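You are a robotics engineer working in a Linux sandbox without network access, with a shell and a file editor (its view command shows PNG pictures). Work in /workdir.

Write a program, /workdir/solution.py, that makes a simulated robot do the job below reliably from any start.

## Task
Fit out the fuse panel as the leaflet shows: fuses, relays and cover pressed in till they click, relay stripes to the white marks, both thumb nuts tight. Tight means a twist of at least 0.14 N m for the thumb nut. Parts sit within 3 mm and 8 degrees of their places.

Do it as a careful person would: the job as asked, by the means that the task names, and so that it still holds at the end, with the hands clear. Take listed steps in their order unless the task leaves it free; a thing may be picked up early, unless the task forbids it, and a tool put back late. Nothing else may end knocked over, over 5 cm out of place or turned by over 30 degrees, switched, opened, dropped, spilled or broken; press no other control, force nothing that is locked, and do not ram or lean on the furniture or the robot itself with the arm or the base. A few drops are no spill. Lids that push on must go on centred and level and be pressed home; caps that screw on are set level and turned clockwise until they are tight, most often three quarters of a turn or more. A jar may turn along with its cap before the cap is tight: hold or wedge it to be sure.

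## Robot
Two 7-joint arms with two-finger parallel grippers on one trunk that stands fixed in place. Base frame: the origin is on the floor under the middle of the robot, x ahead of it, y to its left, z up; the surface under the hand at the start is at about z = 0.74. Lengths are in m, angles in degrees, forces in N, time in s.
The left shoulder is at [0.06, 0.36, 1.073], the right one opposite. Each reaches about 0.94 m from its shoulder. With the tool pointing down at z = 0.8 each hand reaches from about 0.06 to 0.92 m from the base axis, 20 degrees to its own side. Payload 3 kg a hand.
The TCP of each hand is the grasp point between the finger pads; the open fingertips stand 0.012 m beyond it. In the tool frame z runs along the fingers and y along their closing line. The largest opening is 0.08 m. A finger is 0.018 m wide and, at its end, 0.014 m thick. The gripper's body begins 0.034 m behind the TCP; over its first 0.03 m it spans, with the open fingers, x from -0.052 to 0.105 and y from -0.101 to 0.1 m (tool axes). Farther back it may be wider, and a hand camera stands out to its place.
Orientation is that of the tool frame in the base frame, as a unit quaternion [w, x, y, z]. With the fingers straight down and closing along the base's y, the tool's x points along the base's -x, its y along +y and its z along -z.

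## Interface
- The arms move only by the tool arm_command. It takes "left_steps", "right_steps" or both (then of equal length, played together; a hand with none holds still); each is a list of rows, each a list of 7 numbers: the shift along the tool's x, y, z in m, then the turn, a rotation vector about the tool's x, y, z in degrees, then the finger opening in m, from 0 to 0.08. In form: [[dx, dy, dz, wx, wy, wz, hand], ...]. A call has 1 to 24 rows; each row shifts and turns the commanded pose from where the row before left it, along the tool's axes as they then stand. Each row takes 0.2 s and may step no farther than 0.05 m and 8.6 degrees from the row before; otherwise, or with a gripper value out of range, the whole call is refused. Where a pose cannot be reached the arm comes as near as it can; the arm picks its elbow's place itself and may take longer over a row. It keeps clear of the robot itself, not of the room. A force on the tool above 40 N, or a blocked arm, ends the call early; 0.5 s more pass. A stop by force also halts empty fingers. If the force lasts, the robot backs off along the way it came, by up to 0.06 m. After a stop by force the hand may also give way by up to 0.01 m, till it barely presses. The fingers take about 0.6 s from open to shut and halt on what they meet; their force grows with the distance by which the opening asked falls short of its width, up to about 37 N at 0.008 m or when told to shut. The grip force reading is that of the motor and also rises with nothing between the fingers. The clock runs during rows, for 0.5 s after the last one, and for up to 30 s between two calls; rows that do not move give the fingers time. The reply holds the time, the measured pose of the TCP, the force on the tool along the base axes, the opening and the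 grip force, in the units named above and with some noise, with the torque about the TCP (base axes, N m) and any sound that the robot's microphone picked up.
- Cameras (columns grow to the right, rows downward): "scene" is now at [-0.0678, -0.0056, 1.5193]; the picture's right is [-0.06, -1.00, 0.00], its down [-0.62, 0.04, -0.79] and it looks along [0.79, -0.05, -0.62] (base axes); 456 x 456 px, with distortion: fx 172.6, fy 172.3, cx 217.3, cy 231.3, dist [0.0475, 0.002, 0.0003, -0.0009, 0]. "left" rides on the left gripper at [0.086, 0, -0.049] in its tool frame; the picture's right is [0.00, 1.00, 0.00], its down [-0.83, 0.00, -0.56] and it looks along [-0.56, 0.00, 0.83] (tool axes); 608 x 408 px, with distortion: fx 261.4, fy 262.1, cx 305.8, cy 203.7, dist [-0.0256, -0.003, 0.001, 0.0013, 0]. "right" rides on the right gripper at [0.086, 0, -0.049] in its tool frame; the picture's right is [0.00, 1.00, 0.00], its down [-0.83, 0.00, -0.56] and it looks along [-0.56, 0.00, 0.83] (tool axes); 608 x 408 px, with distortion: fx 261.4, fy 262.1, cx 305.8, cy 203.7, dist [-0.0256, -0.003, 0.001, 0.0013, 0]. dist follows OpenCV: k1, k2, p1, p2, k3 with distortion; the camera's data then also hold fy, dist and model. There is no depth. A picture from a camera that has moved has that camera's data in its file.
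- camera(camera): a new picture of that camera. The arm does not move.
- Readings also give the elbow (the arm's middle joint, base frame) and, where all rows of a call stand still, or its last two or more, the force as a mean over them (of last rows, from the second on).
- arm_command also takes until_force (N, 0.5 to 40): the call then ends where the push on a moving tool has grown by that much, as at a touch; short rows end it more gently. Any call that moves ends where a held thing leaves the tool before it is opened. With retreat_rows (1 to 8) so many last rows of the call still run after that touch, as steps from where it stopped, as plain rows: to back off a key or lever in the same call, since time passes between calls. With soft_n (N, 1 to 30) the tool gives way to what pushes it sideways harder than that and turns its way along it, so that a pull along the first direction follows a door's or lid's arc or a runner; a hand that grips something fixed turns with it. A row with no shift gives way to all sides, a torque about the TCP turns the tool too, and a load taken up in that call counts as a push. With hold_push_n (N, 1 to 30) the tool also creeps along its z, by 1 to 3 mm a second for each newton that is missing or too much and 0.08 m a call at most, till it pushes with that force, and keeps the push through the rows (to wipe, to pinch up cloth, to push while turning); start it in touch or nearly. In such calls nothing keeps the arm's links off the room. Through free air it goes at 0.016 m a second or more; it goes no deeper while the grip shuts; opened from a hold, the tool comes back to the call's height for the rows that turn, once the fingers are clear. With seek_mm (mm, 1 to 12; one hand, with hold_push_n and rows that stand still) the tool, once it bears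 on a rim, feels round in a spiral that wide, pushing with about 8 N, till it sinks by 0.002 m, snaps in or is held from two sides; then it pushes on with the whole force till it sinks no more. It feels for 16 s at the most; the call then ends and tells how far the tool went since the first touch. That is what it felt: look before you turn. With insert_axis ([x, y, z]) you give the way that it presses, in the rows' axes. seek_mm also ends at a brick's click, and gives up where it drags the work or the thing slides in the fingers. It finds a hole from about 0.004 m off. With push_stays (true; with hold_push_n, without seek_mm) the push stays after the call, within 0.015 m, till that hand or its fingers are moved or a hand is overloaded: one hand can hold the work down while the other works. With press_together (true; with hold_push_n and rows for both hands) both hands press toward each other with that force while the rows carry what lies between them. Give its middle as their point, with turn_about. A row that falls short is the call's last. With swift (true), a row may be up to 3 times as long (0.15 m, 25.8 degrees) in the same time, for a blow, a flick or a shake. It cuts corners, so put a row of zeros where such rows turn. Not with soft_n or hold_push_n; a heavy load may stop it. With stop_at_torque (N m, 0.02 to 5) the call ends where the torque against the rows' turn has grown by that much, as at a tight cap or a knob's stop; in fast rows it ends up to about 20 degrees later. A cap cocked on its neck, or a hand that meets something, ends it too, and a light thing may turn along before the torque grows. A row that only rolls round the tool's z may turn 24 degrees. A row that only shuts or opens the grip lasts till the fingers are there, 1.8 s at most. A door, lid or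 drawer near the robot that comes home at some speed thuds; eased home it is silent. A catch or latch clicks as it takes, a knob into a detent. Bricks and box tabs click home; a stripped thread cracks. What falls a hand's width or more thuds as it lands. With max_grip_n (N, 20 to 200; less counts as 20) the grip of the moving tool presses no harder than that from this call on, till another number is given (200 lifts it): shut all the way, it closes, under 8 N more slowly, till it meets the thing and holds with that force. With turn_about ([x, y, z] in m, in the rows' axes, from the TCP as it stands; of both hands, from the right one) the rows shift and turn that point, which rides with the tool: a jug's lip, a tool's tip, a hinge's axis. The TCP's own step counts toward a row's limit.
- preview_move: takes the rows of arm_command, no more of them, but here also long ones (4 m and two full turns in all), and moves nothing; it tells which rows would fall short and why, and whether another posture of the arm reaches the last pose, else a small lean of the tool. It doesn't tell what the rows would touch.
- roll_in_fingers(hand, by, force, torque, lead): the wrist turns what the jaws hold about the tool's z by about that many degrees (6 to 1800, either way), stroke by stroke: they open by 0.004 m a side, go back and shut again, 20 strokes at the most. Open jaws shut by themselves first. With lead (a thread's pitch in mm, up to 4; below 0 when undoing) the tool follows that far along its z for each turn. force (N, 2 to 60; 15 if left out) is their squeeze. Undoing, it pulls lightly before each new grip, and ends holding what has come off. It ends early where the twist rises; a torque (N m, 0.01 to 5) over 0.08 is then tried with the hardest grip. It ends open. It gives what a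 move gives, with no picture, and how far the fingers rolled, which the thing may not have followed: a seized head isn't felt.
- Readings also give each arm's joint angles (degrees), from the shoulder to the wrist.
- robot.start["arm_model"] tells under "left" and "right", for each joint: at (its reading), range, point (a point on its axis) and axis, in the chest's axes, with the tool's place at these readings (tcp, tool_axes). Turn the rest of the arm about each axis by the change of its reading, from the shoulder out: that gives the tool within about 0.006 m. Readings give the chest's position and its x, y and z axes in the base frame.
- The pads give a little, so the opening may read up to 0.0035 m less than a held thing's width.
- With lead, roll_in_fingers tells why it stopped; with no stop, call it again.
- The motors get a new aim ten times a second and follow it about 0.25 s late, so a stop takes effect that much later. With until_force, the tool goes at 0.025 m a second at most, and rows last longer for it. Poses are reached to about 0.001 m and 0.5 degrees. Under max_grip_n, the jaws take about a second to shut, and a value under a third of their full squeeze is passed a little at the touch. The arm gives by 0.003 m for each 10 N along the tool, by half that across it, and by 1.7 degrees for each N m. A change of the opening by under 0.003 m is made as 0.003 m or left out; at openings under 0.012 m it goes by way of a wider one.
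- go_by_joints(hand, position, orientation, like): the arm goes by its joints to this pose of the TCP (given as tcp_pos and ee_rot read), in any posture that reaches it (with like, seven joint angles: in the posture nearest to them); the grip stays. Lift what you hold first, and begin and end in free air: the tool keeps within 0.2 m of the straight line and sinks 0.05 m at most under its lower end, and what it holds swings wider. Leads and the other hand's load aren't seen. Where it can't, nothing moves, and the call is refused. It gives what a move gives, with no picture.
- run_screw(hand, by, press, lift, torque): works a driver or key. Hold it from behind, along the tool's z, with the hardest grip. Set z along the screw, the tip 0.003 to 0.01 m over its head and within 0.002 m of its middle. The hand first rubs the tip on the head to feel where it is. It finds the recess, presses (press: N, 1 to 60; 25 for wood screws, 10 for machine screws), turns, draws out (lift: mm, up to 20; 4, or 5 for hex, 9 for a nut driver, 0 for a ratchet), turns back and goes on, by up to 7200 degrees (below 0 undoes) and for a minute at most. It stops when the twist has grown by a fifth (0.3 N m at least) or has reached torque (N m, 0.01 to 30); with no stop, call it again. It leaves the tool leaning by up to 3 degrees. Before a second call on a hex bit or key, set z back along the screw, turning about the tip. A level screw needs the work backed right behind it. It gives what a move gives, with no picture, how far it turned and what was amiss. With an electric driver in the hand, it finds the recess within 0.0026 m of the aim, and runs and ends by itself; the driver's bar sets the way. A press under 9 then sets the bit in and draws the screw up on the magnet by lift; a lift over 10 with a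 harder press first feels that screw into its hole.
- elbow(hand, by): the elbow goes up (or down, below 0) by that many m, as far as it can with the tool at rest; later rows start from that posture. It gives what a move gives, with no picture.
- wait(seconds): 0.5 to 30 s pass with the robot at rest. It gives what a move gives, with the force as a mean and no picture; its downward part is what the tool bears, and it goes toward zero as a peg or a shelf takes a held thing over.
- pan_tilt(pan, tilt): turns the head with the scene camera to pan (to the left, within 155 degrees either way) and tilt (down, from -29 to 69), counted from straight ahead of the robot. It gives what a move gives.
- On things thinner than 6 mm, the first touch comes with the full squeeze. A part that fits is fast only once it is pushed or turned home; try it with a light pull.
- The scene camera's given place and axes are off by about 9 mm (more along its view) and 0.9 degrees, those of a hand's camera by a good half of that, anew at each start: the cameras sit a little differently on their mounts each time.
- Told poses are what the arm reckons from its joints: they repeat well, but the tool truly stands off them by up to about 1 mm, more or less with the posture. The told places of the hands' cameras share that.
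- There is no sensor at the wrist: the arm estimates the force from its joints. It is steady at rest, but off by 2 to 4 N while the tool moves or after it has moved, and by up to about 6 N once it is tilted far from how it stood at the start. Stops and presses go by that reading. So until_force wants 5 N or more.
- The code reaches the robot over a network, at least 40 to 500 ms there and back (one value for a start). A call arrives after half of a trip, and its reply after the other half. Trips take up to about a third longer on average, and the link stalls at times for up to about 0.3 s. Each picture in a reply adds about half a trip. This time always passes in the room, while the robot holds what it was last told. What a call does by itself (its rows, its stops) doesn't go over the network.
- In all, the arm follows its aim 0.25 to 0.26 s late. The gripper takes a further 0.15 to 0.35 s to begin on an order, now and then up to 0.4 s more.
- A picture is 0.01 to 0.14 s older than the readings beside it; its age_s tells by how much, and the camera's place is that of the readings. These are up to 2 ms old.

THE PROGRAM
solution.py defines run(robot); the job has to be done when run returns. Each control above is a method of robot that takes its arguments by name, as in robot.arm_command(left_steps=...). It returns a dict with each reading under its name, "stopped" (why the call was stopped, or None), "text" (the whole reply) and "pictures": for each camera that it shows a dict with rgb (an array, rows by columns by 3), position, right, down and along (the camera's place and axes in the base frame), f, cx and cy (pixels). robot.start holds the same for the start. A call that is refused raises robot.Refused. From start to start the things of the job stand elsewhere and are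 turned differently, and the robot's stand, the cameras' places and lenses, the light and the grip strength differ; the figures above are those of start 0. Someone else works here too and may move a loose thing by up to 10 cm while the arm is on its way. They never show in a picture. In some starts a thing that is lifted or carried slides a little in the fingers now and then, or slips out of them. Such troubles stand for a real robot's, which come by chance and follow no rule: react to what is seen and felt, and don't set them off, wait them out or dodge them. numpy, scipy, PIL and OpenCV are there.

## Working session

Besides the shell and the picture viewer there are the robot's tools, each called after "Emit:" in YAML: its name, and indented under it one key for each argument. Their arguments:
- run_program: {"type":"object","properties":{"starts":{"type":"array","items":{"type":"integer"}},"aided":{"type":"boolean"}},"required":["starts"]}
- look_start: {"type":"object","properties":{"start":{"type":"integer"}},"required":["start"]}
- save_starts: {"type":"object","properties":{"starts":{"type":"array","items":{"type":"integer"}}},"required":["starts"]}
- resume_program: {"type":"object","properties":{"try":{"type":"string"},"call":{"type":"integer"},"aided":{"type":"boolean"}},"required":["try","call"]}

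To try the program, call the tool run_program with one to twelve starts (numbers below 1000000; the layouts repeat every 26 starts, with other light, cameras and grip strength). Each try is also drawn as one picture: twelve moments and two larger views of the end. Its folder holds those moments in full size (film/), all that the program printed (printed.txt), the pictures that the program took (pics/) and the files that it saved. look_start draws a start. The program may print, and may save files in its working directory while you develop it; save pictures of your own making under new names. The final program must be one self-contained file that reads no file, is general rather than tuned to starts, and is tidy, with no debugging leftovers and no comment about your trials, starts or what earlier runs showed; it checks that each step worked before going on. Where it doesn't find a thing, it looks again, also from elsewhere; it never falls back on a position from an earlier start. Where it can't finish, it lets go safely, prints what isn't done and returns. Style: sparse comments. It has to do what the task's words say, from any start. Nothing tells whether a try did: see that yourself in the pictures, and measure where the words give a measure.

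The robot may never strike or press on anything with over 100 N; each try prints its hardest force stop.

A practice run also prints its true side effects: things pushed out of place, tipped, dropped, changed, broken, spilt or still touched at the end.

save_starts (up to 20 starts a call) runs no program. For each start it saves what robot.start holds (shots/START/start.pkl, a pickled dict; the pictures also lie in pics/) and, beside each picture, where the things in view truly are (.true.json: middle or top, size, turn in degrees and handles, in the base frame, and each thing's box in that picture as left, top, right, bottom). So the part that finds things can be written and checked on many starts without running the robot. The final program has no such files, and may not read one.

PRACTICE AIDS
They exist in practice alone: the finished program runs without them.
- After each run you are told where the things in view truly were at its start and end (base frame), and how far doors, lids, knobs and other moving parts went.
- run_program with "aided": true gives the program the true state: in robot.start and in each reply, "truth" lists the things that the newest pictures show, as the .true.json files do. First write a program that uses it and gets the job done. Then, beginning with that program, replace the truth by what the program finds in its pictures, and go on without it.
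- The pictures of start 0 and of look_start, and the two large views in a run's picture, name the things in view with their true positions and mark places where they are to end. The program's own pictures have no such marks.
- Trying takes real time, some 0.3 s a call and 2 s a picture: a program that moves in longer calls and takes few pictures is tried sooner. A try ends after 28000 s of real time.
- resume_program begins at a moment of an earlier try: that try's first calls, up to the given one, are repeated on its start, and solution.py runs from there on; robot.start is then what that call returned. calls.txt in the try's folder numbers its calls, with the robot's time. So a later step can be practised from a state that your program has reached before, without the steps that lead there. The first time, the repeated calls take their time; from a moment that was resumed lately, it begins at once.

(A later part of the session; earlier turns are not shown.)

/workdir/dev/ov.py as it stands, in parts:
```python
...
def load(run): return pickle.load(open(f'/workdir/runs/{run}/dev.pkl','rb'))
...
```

```bash
cd /workdir; sed -n 290,540p src/g_job.py
```

```text
        self.measure(taker)
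        return taker

    # -------- fitting

    def way_left(self, arm, seat):
        return (arm.pose @ arm.load.pose - self.bench.panel @ seat.pose)[2, 3]

    def offers(self, arm, seat):
        """Lower the load onto its seat, feeling about; yields at each touch in its mouth."""
        bench = self.bench
        for nudge in NUDGES * seat.play:
            seating = self.planner.seating(arm, arm.load, seat)
            if seating is None:
                raise Setback('it sits badly in the fingers')
            self.bring(arm, shift((seat.entry + 0.016) * Z) @ seating @ inverse(arm.load.pose))
            view = self.measure(arm)
            if apart(seating, arm.pose @ arm.load.pose)[1] > 10:
                continue
            offset = panel_offset(view, bench.panel, bench.fixtures() + arm.load.boxes.at(view.tool))
            home = shift(offset) @ seating @ inverse(arm.load.pose) @ shift(nudge)
            if not arm.settle(shift((seat.entry + 0.004) * Z) @ home):
                arm.rise(-seat.entry - 0.006, step=0.003, until_force=7)
            self.check_load(arm)
            if self.way_left(arm, seat) < seat.mouth:
                yield
            if arm.rise(0.02, step=0.004, until_force=25) and arm.holds():
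                self.release(arm, 0.009)
                raise Setback('it is stuck')
        raise Setback('it did not go onto its seat')

    def prod(self, arm, seat, force=0):
        """Feel for the part with shut fingertips and press it; how far it stands off the height of its place."""
        top = self.bench.panel @ seat.pose @ shift(-seat.kind.half[2] * Z)
        tool = shift(spot(top) + FINGERTIP * Z) @ downward(heading(-arm.pose[:3, 0]))
        arm.grip(0)
        self.go(arm, shift(0.016 * Z) @ tool)
        arm.rise(-0.027, step=0.003, until_force=8)
        if force and arm.height > spot(tool)[2] - 2 * MM:
            arm.move(shift(-(0.006 + GIVE * force) * Z) @ tool, step=0.002, until_force=force)
        height = arm.height - spot(tool)[2]
        arm.rise(0.05)
        return height

    def press_home(self, arm, seat):
        """A relay has to click, for on its side it is just as tall; other parts may pass by their height."""
        height = self.prod(arm, seat, 0 if seat.kind is MAIN_LINK else 34)
        if 'click' not in self.sounds and (seat.kind.family == 'relay' or abs(height) > HOME):
            raise Setback('it did not go home')

    def press_in(self, arm, seat):
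        def pressed(force):
            """Whether it clicks, or at least goes on in."""
            if 'click' not in self.sounds:
                arm.rise(-0.011 - GIVE * force, step=0.002, until_force=force)
            if 'click' not in self.sounds:
                self.measure(arm, trust=0.12)
            return 'click' in self.sounds or self.way_left(arm, seat) < 0.65 * seat.mouth

        self.sounds.discard('click')
        for _ in self.offers(arm, seat):
            if pressed(24) and pressed(34):
                break
        part = self.release(arm, 0.009)
        if 'click' not in self.sounds:
            self.press_home(arm, seat)
        return part

    def lay_link(self, arm, seat):
        next(self.offers(arm, seat))
        part = self.release(arm, 0.012, 0.035)
        self.press_home(arm, seat)
        return part

    def screw_on(self, arm, seat):
        """Turn the nut onto its stud till it stands a light pull, then run it down."""
        for _ in self.offers(arm, seat):
            centre = spot(arm.load.pose)
            axis = carry(arm.pose, centre)
            arm.roll(min(arm.free_roll(arm.joints)[1], 270), 12, hold_push_n=5, turn_about=[*centre[:2], 0])
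            self.check_load(arm)
            start = arm.height
            arm.rise(0.009, step=0.002, until_force=7)
            if arm.height - start < 5 * MM:
                part = self.release(arm, 0.008, 0)
                self.screw_down(arm, seat, axis)
                return part

    def screw_down(self, arm, seat, axis):
        """Long strokes with a light grip, which slips on a seated nut; then the full grip, till that slips too."""
        def take_hold(squeeze, degrees):
            """A fresh hold with room to turn; how far the wrist can go."""
            arm.roll(-min(arm.free_roll(arm.joints)[0], degrees + 5), 22)
            arm.move(shift(centre) @ downward(heading(-arm.pose[:3, 0])))
            arm.grip(0, max_grip_n=squeeze)
            if abs(arm.width - NUT_WIDTH) > 4 * MM:
                arm.grip(NUT_WIDTH + 0.009)
                arm.rise(0.04)
                raise Setback('the nut is not on its stud')
            return min(arm.free_roll(arm.joints)[1], degrees)

        def stroke():
            room, start = take_hold(24, 280), arm.pose
            arm.roll(room, 14)
            arm.grip(NUT_WIDTH + 0.009)
            return (heading((inverse(start) @ arm.pose)[:3, 0]) + 10) % 360 - 10

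        def tighten():
            """Whether the nut stands so firm that its corners prise the jaws apart."""
            room, narrowest, prised = take_hold(200, 120), arm.width, False
            while room > 0 and not prised:
                arm.roll(4, 4)
                room, narrowest = room - 4, min(narrowest, arm.width)
                prised = arm.width > narrowest + NUT_CORNERS
            arm.grip(NUT_WIDTH + 0.009)
            return prised

        centre = np.r_[axis[:2], spot(self.bench.panel @ seat.pose)[2] + 7 * MM]
        turned = 0
        for _ in range(20):
            turned += stroke()
            if turned > THREAD and all(tighten() for _ in range(2)):
                arm.rise(0.04)
                if abs(self.prod(arm, seat)) < HOME:
                    return
                arm.grip(NUT_WIDTH + 0.009)
        raise Setback('it did not screw down tight')

    def stand_over(self, seat):
        arm, tool = self.planner.stance(seat)
        self.bring(arm, shift(HOVER * Z) @ tool)
        return arm

    def finish(self, seat):
        """Press or screw home a part that is thought to stand on its seat already; whether that worked."""
        bench = self.bench
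        for part in bench.of_kind(seat.kind):
            if seat.bears(inverse(bench.panel) @ part.pose):
                with contextlib.suppress(Setback):
                    arm = self.stand_over(seat)
                    if seat.kind is THUMB_NUT:
                        self.prod(arm, seat)
                        arm.grip(NUT_WIDTH + 0.009)
                        self.screw_down(arm, seat, spot(bench.panel @ seat.pose))
                    else:
                        self.press_home(arm, seat)
                    bench.forget(part)
                    return True
        return False

    def fit(self, seat):
        if self.finish(seat):
            return True
        planner, part = self.planner, self.find(seat.kind)
        if self.finish(seat):
            return True
        if seat.kind in (MAIN_LINK, FUSE_COVER) and not self.recheck():
            return False
        arm = self.take(part, seat)
        if arm is None:
            return False
        if planner.seating(arm, arm.load, seat) is None and planner.can_finish(arm, arm.load, seat):
            arm = self.hand_over(arm)
        if planner.seating(arm, arm.load, seat) is None:
            self.lay_down(arm)
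            return False
        fitting = {MAIN_LINK: self.lay_link, THUMB_NUT: self.screw_on}.get(seat.kind, self.press_in)
        self.bench.forget(fitting(arm, seat))
        return True

    def recheck(self):
        """Press the fitted relays and fuses again, since a knock can lift them unheard; whether all are home."""
        bench, count = self.bench, len(self.todo)
        covered = any(map(bench.raised, bench.of_kind(FUSE_COVER)))
        for seat in SEATS:
            if seat not in self.todo and seat.kind.family in ('fuse', 'relay') and not covered:
                with contextlib.suppress(Setback):
                    height = self.prod(self.stand_over(seat), seat, 34)
                    if abs(height) > HOME:
                        self.todo.append(seat)
                    if height > HOME:
                        bench.loose.append(Part(seat.kind, bench.panel @ seat.pose))
        self.sounds.clear()
        self.take_note()
        return len(self.todo) == count

    def take_note(self):
        self.todo.sort(key=SEATS.index)
        self.bench.fitted = [Part(seat.kind, self.bench.panel @ seat.pose) for seat in SEATS if seat not in self.todo]

    def fit_next(self):
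        if 'pop' in self.sounds:
            self.recheck()
        if not self.fit(self.todo[0]):
            return False
        self.todo, self.failed_grips, self.failed_sidings = self.todo[1:], [], []
        self.sounds.discard('click')
        self.take_note()
        return True

    def put_aside(self, part):
        if (part := self.inspect(part)) and (arm := self.take(part)):
            self.lay_down(arm)

    def make_room(self):
        """Move a part that could not be reached later; whether there is none left."""
        part = next(filter(self.planner.crowded, self.bench.loose), None)
        if part:
            self.put_aside(part)
        return part is None

    def stand_down(self):
        """Put down what is held and take the hands away."""
        for arm in sorted(self.arms, key=lambda arm: arm.load is not None):
            for _ in range(3):
                with contextlib.suppress(Setback):
                    self.check_load(arm)
                    if arm.load:
                        self.lay_down(arm)
                with contextlib.suppress(Setback):
                    self.park(arm)

    def persist(self, step, attempts):
        """Try the step till it reports success."""
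        for _ in range(attempts):
            try:
                if step() is not False:
                    return True
            except Setback:
                self.stand_down()
        return False

    def carry_out(self):
        if not self.persist(self.survey, 3):
            return
        self.persist(self.make_room, 14)
        for _ in range(2 * len(SEATS)):
            if not self.todo or not self.persist(self.fit_next, 20):
                return


def run(robot):
    job = Job(robot)
    with contextlib.suppress(Missing):
        job.carry_out()
    job.stand_down()
    print('Not done: ' + ', '.join(seat.name for seat in job.todo) if job.todo else 'The panel is fitted out.')
```

```bash
cd /workdir; cat src/*.py > solution.py; cp -r src src_039; cat dev/t27.py; cat dev/dry.py; cat dev/ov.py; cat dev/idn.py; cat dev/rain2.py; cat dev/build.sh; cat dev/ed.py; ls runs | tail -30; nproc; free -g
```

```text
"""after each forced drop: true landing pose and what the inspections gave"""
from dry import *
import re,os
pat,word,name=sys.argv[1],sys.argv[2],sys.argv[3]
for f in sorted(glob.glob(f'/workdir/runs/{pat}/trace.txt')):
    run=f.split('/')[-2]; cs=calls(run); L=open(f).read().split('\n'); row=[]
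    D=[int(m[1]) for l in L if (m:=re.match(r'\[(\d+)\] !! FORCED DROP .*'+word,l))]
    for d,nxt in zip(D,D[1:]+[len(cs)]):
        t=next((t for c in cs[d+6:nxt] if c['call']=='camera' for t in c.get('truth',[]) if t['name']==name),None)
        ins=[m for l in L if (m:=re.match(r'\[(\d+)\] << inspect  = <.*'+word+r' m(\S+) (\[.*?\]) z(\[.*?\])',l)) and d<int(m[1])<nxt]
        print(run[9:],d,t and (np.round(np.array(t['centre'])*1e3).astype(int).tolist(),'tilt',t['tilt'],'turn',t['turn'] if 'turn' in t else ''),'|',' '.join(f"@{m[1]} m{m[2]} {np.round(eval(m[3])).astype(int).tolist()} t{degrees_from(-eval(m[4])[2]):.0f}" for m in ins[:2]),len(ins))
"""dry.py runs...: survey stock vs truth, and planner scores offline"""
from acc import *
class R:
    def __init__(s,run): s.start=start(run)
def bench_of(run,i=0):
    d=load(run)[0][i]; b=Bench(d['panel'],d['panel'][2,3]); b.stands=Boxes(*d['stands']); b.rest=Boxes(b.stands.poses[-2:],b.stands.halves[-2:]); b.leaflet=Boxes(*d['leaflet'])
    b.loose=[Part(KINDS[n],P,m) for n,P,m in d['loose']]; b.fitted=[Part(KINDS[n],P) for n,P in d.get('fitted',[])]
    r=R(run); st=dict(r.start); arms=[Arm(r,h,st,set()) for h in('left','right')]
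    for a in arms: a.camera.told,a.camera.mount,a.camera.tint=d['mounts'][a.side]
    return b,Planner(b,arms),arms
if __name__=='__main__':
  for run in sys.argv[1:]:
    b,pl,arms=bench_of(run); T=truth(int(run.split('start')[1])%26); row=[]; used=set()
    for p in b.loose:
        c=[t for t in T if t['name']==p.kind.name]; m=middle(p.kind,p.pose); tt=min(c,key=lambda t:length(t['centre']-m)); d=length(tt['centre']-m)*1e3
        if d<15: used.add(id(tt))
        seat=[s for s in SEATS if s.kind is p.kind][0]; g=pl.grasp(p,seat); on=g is not None and pl.can_finish(g.arm,g.load,seat)
        if d>3 or p.merit<.7 or not on or g.score<1.5: row.append(f"{p.kind.name} {np.round(m[:2]*100).astype(int)} m{p.merit:.2f} d{d:.1f} "+(f"s{g.score:.1f}{'' if on else ' lay'}" if g else 'NOGRASP'))
    row+=[f"MISSED {t['name']} {t['centre']}" for t in T if id(t) not in used]
    print(run,len(b.loose),' | '.join(row),flush=True)
"""ov.py run n... : overlay fitted contours on logged views"""
from data import *
exec(source())
KINDS={k.name:k for k in [*FUSES.values(),*RELAYS.values(),THUMB_NUT,MAIN_LINK,FUSE_COVER]}
def load(run): return pickle.load(open(f'/workdir/runs/{run}/dev.pkl','rb'))
class Cam: pass
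def view(run,n,states=None):
    states=states or load(run)[0]; cs=calls(run); i=[i for i,c in enumerate(cs) if c.get('n')==n][0]; c=dict(cs[i-1]); c.update(cs[i]); side=c['args']['camera']
    cam=Camera.__new__(Camera); cam.told,cam.mount,cam.tint=states[-1]['mounts'][side]
    v=View(pic(run,n),cam,c[side+'_grip_width']); v.call=c; return v
def tile(v,kind,poses,size=330,half=None,text=''):
    c=v.project(spot(poses[0])); half=half or (np.linalg.norm(kind.shape.corners,axis=1).max()+.006)/v.grain(spot(poses[0])); s=size/2/half
    M=np.array([[-s,0,size/2+s*c[0]],[0,-s,size/2+s*c[1]]])
    im=cv2.warpAffine((v.rgb[...,::-1]**.75*255).astype('u1'),M,(size,size),flags=cv2.INTER_CUBIC)
    for P,col in zip(poses,[(0,0,255),(0,255,0),(255,255,0)]):
        k,e,p,nn=kind.shape.outline(P[None],spot(v.pose)); p=p[v.sees(p)]
        for u in v.project(p)@M[:,:2].T+M[:,2]: cv2.circle(im,tuple(np.round(u*16).astype(int)),20,col,-1,cv2.LINE_AA,4)
    cv2.putText(im,text,(3,14),0,.45,(255,0,255),1); return im
def sheet(ims,cols=4,out='/workdir/tmp/o.png'):
    while len(ims)%cols: ims.append(np.zeros_like(ims[0]))
    cv2.imwrite(out,np.vstack([np.hstack(ims[i:i+cols]) for i in range(0,len(ims),cols)]))
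if __name__=='__main__':
    ims=[]; run=sys.argv[1]
    for a in sys.argv[2:]:
        if ':' in a: run,a=a.split(':')
        states,views=load(run)
        for name,n,cp,op,kn,P,m,prior in views:
            if n==int(a):
                v=view(run,n,states); ims.append(tile(v,KINDS[kn],[P],text=f'{n} {name} {m:.2f}'))
    sheet(ims,min(4,len(ims)))
"""idn.py family runs...: redo the logged close inspections with the current code; errors vs truth"""
from dry import *
import os
fam=sys.argv[1]; out=[]; bad=[]
for run in map(os.path.basename,sys.argv[2:]):
    if not os.path.exists(f'/workdir/runs/{run}/calls.pkl'): continue
    S,V=load(run); cs=calls(run); idx={c['n']:i for i,c in enumerate(cs) if 'n' in c}
    I=[v for v in V if v[0]=='inspect' and KINDS[v[4]].family==fam]
    for a,c in zip(I[::2],I[1::2]):
        k=KINDS[a[4]]; t=true_at(cs,idx[c[1]],a[4],spot(a[5]))
        if not t or length(spot(a[5])-t['centre'])>.02: continue
        b=bench_of(run,max([0]+[i for i,s in enumerate(S) if s['call']<=idx[a[1]]]))[0]
        prior=a[7] if apart(a[7],a[5])[0]<.025 else a[5]
        p=b.identify([view(run,x[1],S) for x in(a,c)],k,prior); e=length(middle(k,p.pose)-t['centre'])*1e3; tl=degrees_from(-p.pose[2,2])
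        out.append((e,abs(tl-t['tilt']),p.merit,a[6]))
        if e>3.2 or abs(tl-t['tilt'])>15 or p.merit<.6: bad.append(f"{run[1:3]}/{run[9:]}#{a[1]} e{e:.1f} tilt{tl:.0f}/{t['tilt']} m{p.merit:.2f}({a[6]:.2f})")
o=np.array(out); print(len(o),'median',np.median(o,0),'p10',np.percentile(o[:,2:],10,axis=0)); print('; '.join(bad))


_offers = Job.offers; _count = collections.Counter(); _rng = None
def _offers2(s, arm, seat):
    global _rng
    _rng = _rng or np.random.default_rng(int(_LOG.start['left_tcp_pos'][0] * 1e4))
    b = s.bench; home = _LOG.__dict__.setdefault('home', {}).setdefault(seat.name, arm.pose)
    if _count[seat.name] < _DROPS.get(seat.name, 0):
        _count[seat.name] += 1
        goal = b.panel @ seat.pose
        for _ in range(30):
            f = _rng.uniform(.05, .95); p = spot(home) * (1 - f) + spot(goal) * f + _rng.uniform(-.04, .04, 3)
            if seat.kind.family == 'fuse' and b.of_kind(FUSE_COVER): p = carry(b.of_kind(FUSE_COVER)[0].pose, [_rng.uniform(-.08, .08), _rng.uniform(-.01, .01), 0])
            p[2] = _rng.uniform(.84, .88) if seat.kind.family != 'fuse' else .83
            tool = shift(p) @ downward(_rng.uniform(0, 360), _rng.uniform(-25, 5) * (seat.kind.family == 'fuse'))
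            if arm.chain.solve(tool)[1][0] < 3 and s.planner.room(tool[None], arm.width, load=arm.load)[0] > .02:
                s.bring(arm, tool)
                _LOG.note('!! FORCED DROP', seat.name, spot(arm.pose).round(3)); _LOG.events.append(f'D{seat.kind.family[0]}{len(_LOG.calls)}')
                arm.grip(arm.load.width + 0.004); arm.rise(0.04); arm.grip(0); s.check_load(arm)
                break
    yield from _offers(s, arm, seat)
Job.offers = _offers2
cd /workdir; (cat src/*.py; echo "_SUBSET = ${1:-range(16)}"; cat dev/hooks.py dev/log.py) > solution.py; python3 -m pyflakes solution.py 2>/dev/null | head; python3 -c "import solution"
A,B,C,D,E,F,G=['/workdir/src/'+f for f in('a_head.py','b_arm.py','c_shapes.py','d_view.py','e_find.py','f_plan.py','g_job.py')]
def sub(p,a,b):
    s=open(p).read(); assert s.count(a)==1,(p,s.count(a),a); open(p,'w').write(s.replace(a,b))
def between(p,a,b,new):
    s=open(p).read(); i=s.index(a); j=s.index(b,i+1); open(p,'w').write(s[:i]+new+s[j:])
036_start134
036_start135
036_start136
036_start138
036_start163
037_start139
037_start140
037_start141
037_start142
037_start143
037_start144
037_start145
037_start146
037_start147
038_start11
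038_start14
038_start17
038_start2
038_start20
038_start23
038_start5
038_start8
039_start11
039_start13
039_start17
039_start20
039_start23
039_start3
039_start7
039_start8
2
               total        used        free      shared  buff/cache   available
Mem:               3           0           3           0           0           3
Swap:              0           0           0
```

```bash
cd /workdir; time dev/py dev/t27.py '039*' cover 'fuse cover'
```

```text
11 394 ([592, 279, 776], 'tilt', 12, 'turn', '') | @411 m0.79 [592, 279, 776] t11 1
11 428 ([566, 460, 760], 'tilt', 0, 'turn', '') | @445 m1.41 [566, 461, 760] t0 1
11 462 ([558, 442, 763], 'tilt', 90, 'turn', '') | @479 m0.93 [557, 443, 761] t0 @509 m1.29 [553, 431, 760] t0 2
11 526 ([617, 460, 760], 'tilt', 180, 'turn', '') | @543 m1.35 [617, 461, 760] t0 1
11 560 ([606, 228, 762], 'tilt', 175, 'turn', '') | @577 m1.18 [606, 228, 762] t0 @685 m0.64 [408, 181, 760] t0 14
13 745 None |  0
17 354 ([672, 121, 782], 'tilt', 86, 'turn', '') | @371 m1.20 [671, 120, 778] t0 @395 m1.22 [673, 118, 778] t0 3
17 430 ([559, 246, 773], 'tilt', 172, 'turn', '') |  0
20 463 None | @480 m0.81 [695, 123, 766] t24 @499 m0.79 [695, 123, 766] t24 5
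20 568 None | @645 m0.45 [784, 170, 766] t18 1
20 662 None | @842 m0.42 [757, 233, 769] t0 @866 m0.89 [845, 256, 760] t0 2
20 886 None | @902 m0.78 [619, -24, 787] t11 1
20 913 None | @930 m0.42 [713, 201, 778] t11 1
23 449 ([665, 243, 768], 'tilt', 25, 'turn', '') | @466 m0.79 [670, 237, 759] t0 1
23 485 ([657, 218, 768], 'tilt', 25, 'turn', '') | @502 m1.08 [659, 219, 760] t0 @520 m1.06 [657, 219, 760] t0 5
23 617 ([738, 294, 775], 'tilt', 176, 'turn', '') |  0
7 657 ([552, -51, 780], 'tilt', 15, 'turn', '') | @674 m0.58 [546, -57, 767] t11 @693 m0.41 [528, -51, 760] t0 2
8 500 ([768, 97, 777], 'tilt', 92, 'turn', '') | @517 m1.05 [768, 94, 773] t8 1
8 534 ([792, 144, 768], 'tilt', 167, 'turn', '') | @551 m1.20 [792, 145, 769] t11 1
8 569 ([787, 137, 769], 'tilt', 168, 'turn', '') | @646 m1.07 [788, 138, 770] t14 1
8 664 ([800, 77, 777], 'tilt', 90, 'turn', '') | @735 m0.75 [802, 77, 770] t8 @765 m1.44 [840, 86, 766] t18 6
8 883 ([594, 119, 770], 'tilt', 11, 'turn', '') | @900 m1.18 [594, 120, 770] t11 1
real	0m1.363s
user	0m1.190s
sys	0m0.170s
```

```bash
cd /workdir; cat dev/data.py dev/acc.py dev/hooks.py dev/log.py; ls dev; cat dev/t28.py dev/t29.py dev/t30.py | head -80
```

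```text
import pickle,glob,sys,numpy as np,cv2,time
sys.path.insert(0,'/workdir/dev')
from truth import truth
np.set_printoptions(suppress=True,precision=2,linewidth=200)
def calls(run): return pickle.load(open(f'/workdir/runs/{run}/calls.pkl','rb'))
def start(run): return pickle.load(open(f'/workdir/runs/{run}/start.pkl','rb'))
def pic(run,n): return pickle.load(open(f'/workdir/runs/{run}/p{n:03d}.pkl','rb'))
def alltruth(run):
    th={}
    for c in calls(run):
        for t in c.get('truth',[]): th[(t['name'],tuple(t['centre']))]=t
    return [th[k] for k in sorted(th)]
def source(*parts): return ''.join(open(f).read() for f in sorted(glob.glob('/workdir/src/*.py')) if not parts or f.split('/')[-1][0] in parts)
"""acc.py runs... : errors of logged fits against the aided truth"""
from ov import *
def middle(kind,P):
    c=kind.shape.corners; return carry(P,(c.min(0)+c.max(0))/2)
def true_at(cs,i,name,p):
    ts=[t for t in cs[i].get('truth',[]) if t['name']==name]
    return min(ts,key=lambda t:np.linalg.norm(np.array(t['centre'])-p)) if ts else None
def records(run):
    states,views=load(run); cs=calls(run); idx={c['n']:i for i,c in enumerate(cs) if 'n' in c}
    for name,n,cp,op,kn,P,m,prior in views:
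        k=KINDS[kn]; t=true_at(cs,idx[n],kn,middle(k,P))
        if t: yield dict(run=run,name=name,n=n,cam=cp,kind=k,P=P,m=m,prior=prior,t=t,side=cs[idx[n]]['args']['camera'],tool=cp@inverse(states[-1]['mounts'][cs[idx[n]]['args']['camera']][1]),call=idx[n])
if __name__=='__main__':
  rows=collections.defaultdict(list)
  for run in sys.argv[1:]:
    last=None
    for r in records(run):
        k,P,t=r['kind'],r['P'],r['t']; e=(middle(k,P)-t['centre'])*1e3; tilt=degrees_from(-P[2,2])-t['tilt']
        if r['name']=='find_held':
            T=r['tool']; e0=(middle(k,T@r['prior'])-t['centre'])*1e3; role='give' if r['prior'][2,2]<.7 else 'take' if abs(T[2,2])<.85 else 'seat'
            rows[role,k.family].append([*T[:3,:3].T@e,tilt,*T[:3,:3].T@e0,degrees_from(-(T@r['prior'])[2,2])-t['tilt'],r['m'],r['n']])
        elif r['name']=='follow' or last is not P:
            rows[r['name'],k.family].append([*e,tilt,e@P[:3,2],0,0,0,r['m'],r['n']])
        last=P
  for key in sorted(rows):
    a=np.array(rows[key]); print(key,len(a),'mean',a.mean(0)[:9].round(1),'sd',a.std(0)[:8].round(1),'worst',a[np.argsort(-np.linalg.norm(a[:,:3]-np.median(a[:,:3],0),axis=1))[:2]][:,[0,1,2,3,9]].round(1).tolist())

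def _hooks(log):
    import functools, sys
    g = globals(); log.views = []; log.events = []
    def fmt(v):
        if isinstance(v, Part):
            p = v.pose; return f"<{v.kind.name} m{v.merit:.2f} {np.round(spot(p)*1e3,1).tolist()} z{np.round(p[:3,2],2).tolist()} x{np.round(p[:3,0],2).tolist()} w{v.width*1e3:.1f}>"
        if isinstance(v, Grasp): return f"G(s{v.score:.1f} {v.arm.side} {fmt(v.tool)} open{v.opening*1e3:.0f} {fmt(v.load)})"
        if isinstance(v, Arm): return v.side
        if isinstance(v, (Seat, Kind)): return v.name
        if isinstance(v, np.ndarray) and v.shape == (4, 4): return f"T({np.round(spot(v)*1e3,1).tolist()} yaw{heading(-v[:3,0]):.0f} tilt{degrees_from(-v[2,2]):.0f})"
        if isinstance(v, np.ndarray) and v.size == 3: return str(np.round(v*1e3,2).tolist())
        if isinstance(v, (float, np.floating)): return f'{v:.4f}'
        if isinstance(v, (bool, np.bool_, int, str, type(None))): return str(v)
        return ''
    def wrap(owner, name, enter=False):
        f = owner[name] if isinstance(owner, dict) else owner.__dict__[name]
        static = isinstance(f, staticmethod); f = f.__func__ if static else f
        def w(*a, **k):
            args = ' '.join(filter(None, map(fmt, a)))
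            if enter: log.note('>>', name, args)
            n = log.n; t = _time.process_time()
            try: r = f(*a, **k)
            except Setback as e:
                if not hasattr(e, 'seen'):
                    e.seen = 1; log.note('!! SETBACK in', name, args, ':', e); log.events.append(f"{log.job.todo[0].name if log.job.todo else ''}@{len(log.calls)} {name}: {e}")
                raise
            if not enter or r is not None: log.note('<<', name, '' if enter else args, '=', fmt(r))
            if name in ('find_held', 'follow') and r is not None: log.views.append((name, a[0].n, a[0].pose, a[0].opening, r.kind.name, a[0].tool @ r.pose if name == 'find_held' else r.pose, r.merit, a[1].pose))
            if name == 'inspect' and r is not None:
                for v in log.last[-2:]: log.views.append((name, v.n, v.pose, v.opening, r.kind.name, r.pose, r.merit, a[1].pose))
            if name == 'survey' and log.job.surveys == 1: SEATS[:] = [SEATS[i] for i in _SUBSET]; log.job.todo = list(SEATS)
            if name in ('survey', 'fit'): dump()
            if name == 'survey': log.note('   stock', *[fmt(p) + '\n' for p in log.job.bench.loose])
            if name in ('lay_down','drag'): log.events.append(name[:4])
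            if name == 'survey' and log.job.surveys > 1: log.events.append('survey')
            return r
        if isinstance(owner, dict): owner[name] = w
        else: setattr(owner, name, staticmethod(w) if static else w)
    def dump():
        j = log.job; b = j.bench
        log.states.append(dict(call=len(log.calls), panel=b.panel, stands=(b.stands.poses, b.stands.halves), leaflet=(b.leaflet.poses, b.leaflet.halves), loose=[(p.kind.name, p.pose, p.merit) for p in b.loose], todo=len(j.todo), fitted=[(p.kind.name, p.pose) for p in b.fitted], mounts={a.side: (a.camera.told, a.camera.mount, a.camera.tint) for a in j.arms}))
        _pickle.dump((log.states, log.views), open('dev.pkl', 'wb'))
    log.states = []; log.last = []; log.dump = dump
    for n in 'survey inspect drag pick lay_down hand_over press_in lay_link screw_down screw_on recheck stand_over fit put_aside stand_down prod'.split(): wrap(Job, n, True)
    for n in ('find_held', 'follow', 'panel_offset', 'calibrate'): wrap(g, n)
    wrap(Bench, 'identify') if 0 else None
    grasp = Planner.grasp
    def grasp2(s, part, seat=None, failed=None):
        r = grasp(s, part, seat, failed or ())
        if failed is not None: log.note('   grasp', fmt(r))
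        return r
    Planner.grasp = grasp2
    look = Arm.look
    def look2(s):
        v = look(s); v.n = log.n - 1; log.last = log.last[-2:] + [v]; return v
    Arm.look = look2
    init = Job.__init__
    def init2(s, robot): log.job = s; init(s, robot)
    Job.__init__ = init2
    def finish():
        j = log.job; dump(); print('EV', '; '.join(e for e in log.events if not (('_dropped' in g or '_DROPS' in g) and 'slipped' in e and ('_in: ' in e or 'link: ' in e)))[:700])
        if j.bench.panel is not None:
            a = j.arms[1]
            for d, yaw, pitch in ((0.2, 0, 0), (0.2, 110, -15)):
                j.bring(a, aimed(a, carry(j.bench.panel, [.03, -.03, .04]), d + .03, yaw, pitch)); a.grip(.08); a.look()
            j.park(a)
    log.finish = finish


# ---- development logging (never part of the final program)
import pickle as _pickle, time as _time, traceback as _tb
class _Logged:
    def __init__(s, robot):
        s._r = robot; s.start = robot.start; s.Refused = robot.Refused; s.calls = []; s.n = 0; s.t = 0
        s.f = open('trace.txt', 'w'); s.t0 = _time.time()
        _pickle.dump(robot.start, open('start.pkl', 'wb'))
    def note(s, *a):
        print(f'[{len(s.calls)}]', *a, file=s.f, flush=True)
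    def __getattr__(s, name):
        def call(**k):
            try:
                r = getattr(s._r, name)(**k)
            except s.Refused as e:
                s.note('REFUSED', name, str(e)[:300]); raise
            rec = {a: b for a, b in r.items() if a != 'pictures'}
            rec['call'] = name; rec['args'] = k
            if name == 'camera':
                p = dict(r['pictures'][k['camera']]); p.pop('rgb'); rec['picture'] = p; rec['n'] = s.n
                _pickle.dump(r['pictures'][k['camera']], open(f'p{s.n:03d}.pkl', 'wb'))
                s.calls.append(rec); s.note('  picture', s.n, k['camera']); s.n += 1
            else:
                h = k.get('hand') or ('left' if 'left_steps' in k else 'right')
                txt = ' | '.join(l for l in r['text'].split('\n') if not l.startswith(('left_', 'right_', 'chest', 'head', 'time_s', 'left joints', 'right joints', 'stops so far')))
                rows = k.get(h + '_steps', [])
                opt = {a: b for a, b in k.items() if not a.endswith('_steps') and a not in ('hand', 'position', 'orientation', 'like')}
                s.calls.append(rec)
                s.note(' ', name[:6], h[0], len(rows), rows[-1][6] if rows else '', opt or '', 't', r.get('time_s'), r.get(h + '_tcp_pos'), 'F', r.get(h + '_force'), 'Mz', r.get(h + '_moment', [0] * 3)[2], 'w', r.get(h + '_grip_width'),
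                       'q', [round(v) for v in r.get(h + '_joint angles', [])], ('like ' + str([round(v) for v in k['like']])) if 'like' in k else '', txt.replace('the commanded pose now lies on the row','').replace('the force on the tool changed by as much as was asked','FORCE')[:200])
            return r
        return call
_run = run
def run(robot):
    global _LOG
    _LOG = _Logged(robot)
    try:
        _hooks(_LOG) if '_hooks' in globals() else None
        _run(_LOG)
        _LOG.finish() if '_hooks' in globals() else None
    except Exception:
        _LOG.note(_tb.format_exc()); print(_tb.format_exc()[-900:]); _LOG.dump() if '_hooks' in globals() else None
    finally:
        _LOG.note('real', round(_time.time() - _LOG.t0), 'cpu', round(_time.process_time()))
        _pickle.dump(_LOG.calls, open('calls.pkl', 'wb')); _LOG.f.close()
acc.py
ba.py
bench.py
build.sh
cal2.py
calib_test.py
data.py
dbg.py
dims.py
drop.py
dry.py
e1.py
ed.py
find_test.py
geo.py
geo2.py
h2.py
h3.py
h4.py
held.py
hh.py
hooks.py
hts.py
idn.py
idt.py
knock.py
log.py
mem.py
mont.py
nuts.py
off.py
oh.py
oh2.py
old.py
ortho0.py
ov.py
pi.py
plan_test.py
pm.py
pmap.py
poses.py
probe_knock.py
probe_nut.py
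py
rain.py
rain2.py
replay.py
sc.py
slot.py
srv.py
t1.py
t10.py
t11.py
t12.py
t13.py
t14.py
t15.py
t16.py
t17.py
t18.py
t19.py
t2.py
t20.py
t21.py
t22.py
t23.py
t24.py
t25.py
t26.py
t27.py
t28.py
t29.py
t3.py
t30.py
t4.py
t5.py
t6.py
t7.py
t8.py
t9.py
t_survey.py
th.py
tr.sh
truth.py
v_.py
x1.py
x2.py
x3.py
x4.py
x5.py
x6.py
x_lib.py
from dry import *
ims=[]
for run,d in (('11',428),('11',462),('11',526),('17',354),('17',430),('23',617),('7',657),('13',745),('20',463),('23',449),('8',534),('8',664)):
    run='039_start'+run; S,V=load(run); cs=calls(run)
    n=[c['n'] for c in cs[d:] if 'n' in c][0]
    im=(pic(run,n)['rgb'][::-1,::-1,::-1]).copy(); im=cv2.resize(im,None,fx=.66,fy=.66,interpolation=cv2.INTER_AREA); cv2.putText(im,f'{run} {d}',(3,14),0,.5,(255,0,255),1); ims.append(im)
sheet(ims,4)
from dry import *
ims=[]
for run,call in (('039_start11',445),('039_start11',479),('039_start11',543),('039_start17',371)):
    S,V=load(run); cs=calls(run); idx={c['n']:i for i,c in enumerate(cs) if 'n' in c}
    for x in V:
        if x[0]=='inspect' and call-6<idx[x[1]]<=call: ims.append(tile(view(run,x[1],S),FUSE_COVER,[x[5]@shift([1,0,0])][:0]+[x[5]],size=400,text=f'{run} {call}'))
sheet(ims,4)
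# unwrap the side of an upright cover
run='039_start11'; S,V=load(run); cs=calls(run); idx={c['n']:i for i,c in enumerate(cs) if 'n' in c}; rows=[]
for x in V:
    if x[0]=='inspect' and x[4]=='fuse cover' and idx[x[1]]<=445:
        v=view(run,x[1],S); side=np.sign(carry(inverse(x[5]),spot(v.pose))[1])
        pts=carry(x[5],grid(np.arange(-26,26,.25),[side*23],np.arange(-105,105,.25))[:,::-1]*MM).reshape(208,840,3)
        im=np.uint8(255*v.sample(v.rgb,pts)[...,::-1]**.75).copy()
        for z in(-20,-10,0,10,20): im[int((z+26)*4),::6]=(0,0,255)
        for xx in(-96.5,-25,0,25,96.5): im[::6,int((xx+105)*4)]=(0,0,255)
        rows.append(im)
sheet(rows,2,'/workdir/tmp/u.png')
from dry import *
import re,os
for f in sorted(glob.glob('/workdir/runs/0[23]*/trace.txt')):
    run=f.split('/')[-2]; L=open(f).read().split('\n')
    if run[:3] in('020','021','023','024') or not any('>> drag' in l for l in L): continue
    try: S=load(run)[0]; cs=calls(run)
    except Exception: continue
    st=Boxes(*S[0]['stands']); row=[]; score=None
    for l in L:
        if m:=re.search(r'grasp (?:G\(s(\S+)|None)',l): score=m[1]
        if m:=re.match(r'\[(\d+)\] >> drag <(.*?) m\S+ (\[.*?\]).*> (\[.*?\])',l):
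            p=np.array(eval(m[3]))*MM; d=st.distances(p*[1,1,0]+[0,0,.742])[:,0]
            if d.min()<.005:
                i=[0,3,8][int(np.searchsorted([3,8],d.argmin(),'right'))]; tt=[(k,t) for k,c in enumerate(cs) for t in c.get('truth',[]) if ('holder' in t['name'] or 'rest' in t['name']) and length((t['centre']-spot(st.poses[i]))[:2])<.1]
                nx=next((t for k,t in tt if k>int(m[1])+8 and cs[k]['call']=='camera'),None)
                row.append(f"{m[2].split()[-1]}@{m[1]} s{score} way{length(np.array(eval(m[4]))):.0f} stand{i}"+(f" off{length((nx['centre']-spot(st.poses[i]))[:2])*1e3:.0f}" if nx else ''))
    if row: print(run,'; '.join(row))
run='039_start11'; S,V=load(run); cs=calls(run); idx={c['n']:i for i,c in enumerate(cs) if 'n' in c}
sheet([tile(view(run,x[1],S),MAIN_LINK,[x[5],x[5]][:1],size=380,text=str(idx[x[1]])) for x in V if x[0]=='inspect' and (158<idx[x[1]]<=164 or 216<idx[x[1]]<=222)],4)
```

```bash
cd /workdir; dev/py dev/t29.py; dev/py dev/t28.py; cp tmp/o.png tmp/o28.png; dev/py dev/t29.py; python3 - <<'E'
import json,glob
for f in glob.glob('/workdir/shots/0/*true*')+glob.glob('/workdir/shots/0/pics/*left*true*'):
    t=json.load(open(f))
    for x in (t if isinstance(t,list) else t.get('things',t)):
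        if 'cover' in str(x): print(f,x)
E
```

```text
/workdir/shots/0/pics/000_left.true.json {'name': 'fuse cover', 'centre': [0.668, 0.388, 0.76], 'size': [0.193, 0.045, 0.04], 'yaw': -3.0, 'tilt': 0, 'foot_top_z': [0.74, 0.78], 'box': [446, 106, 562, 250]}
```

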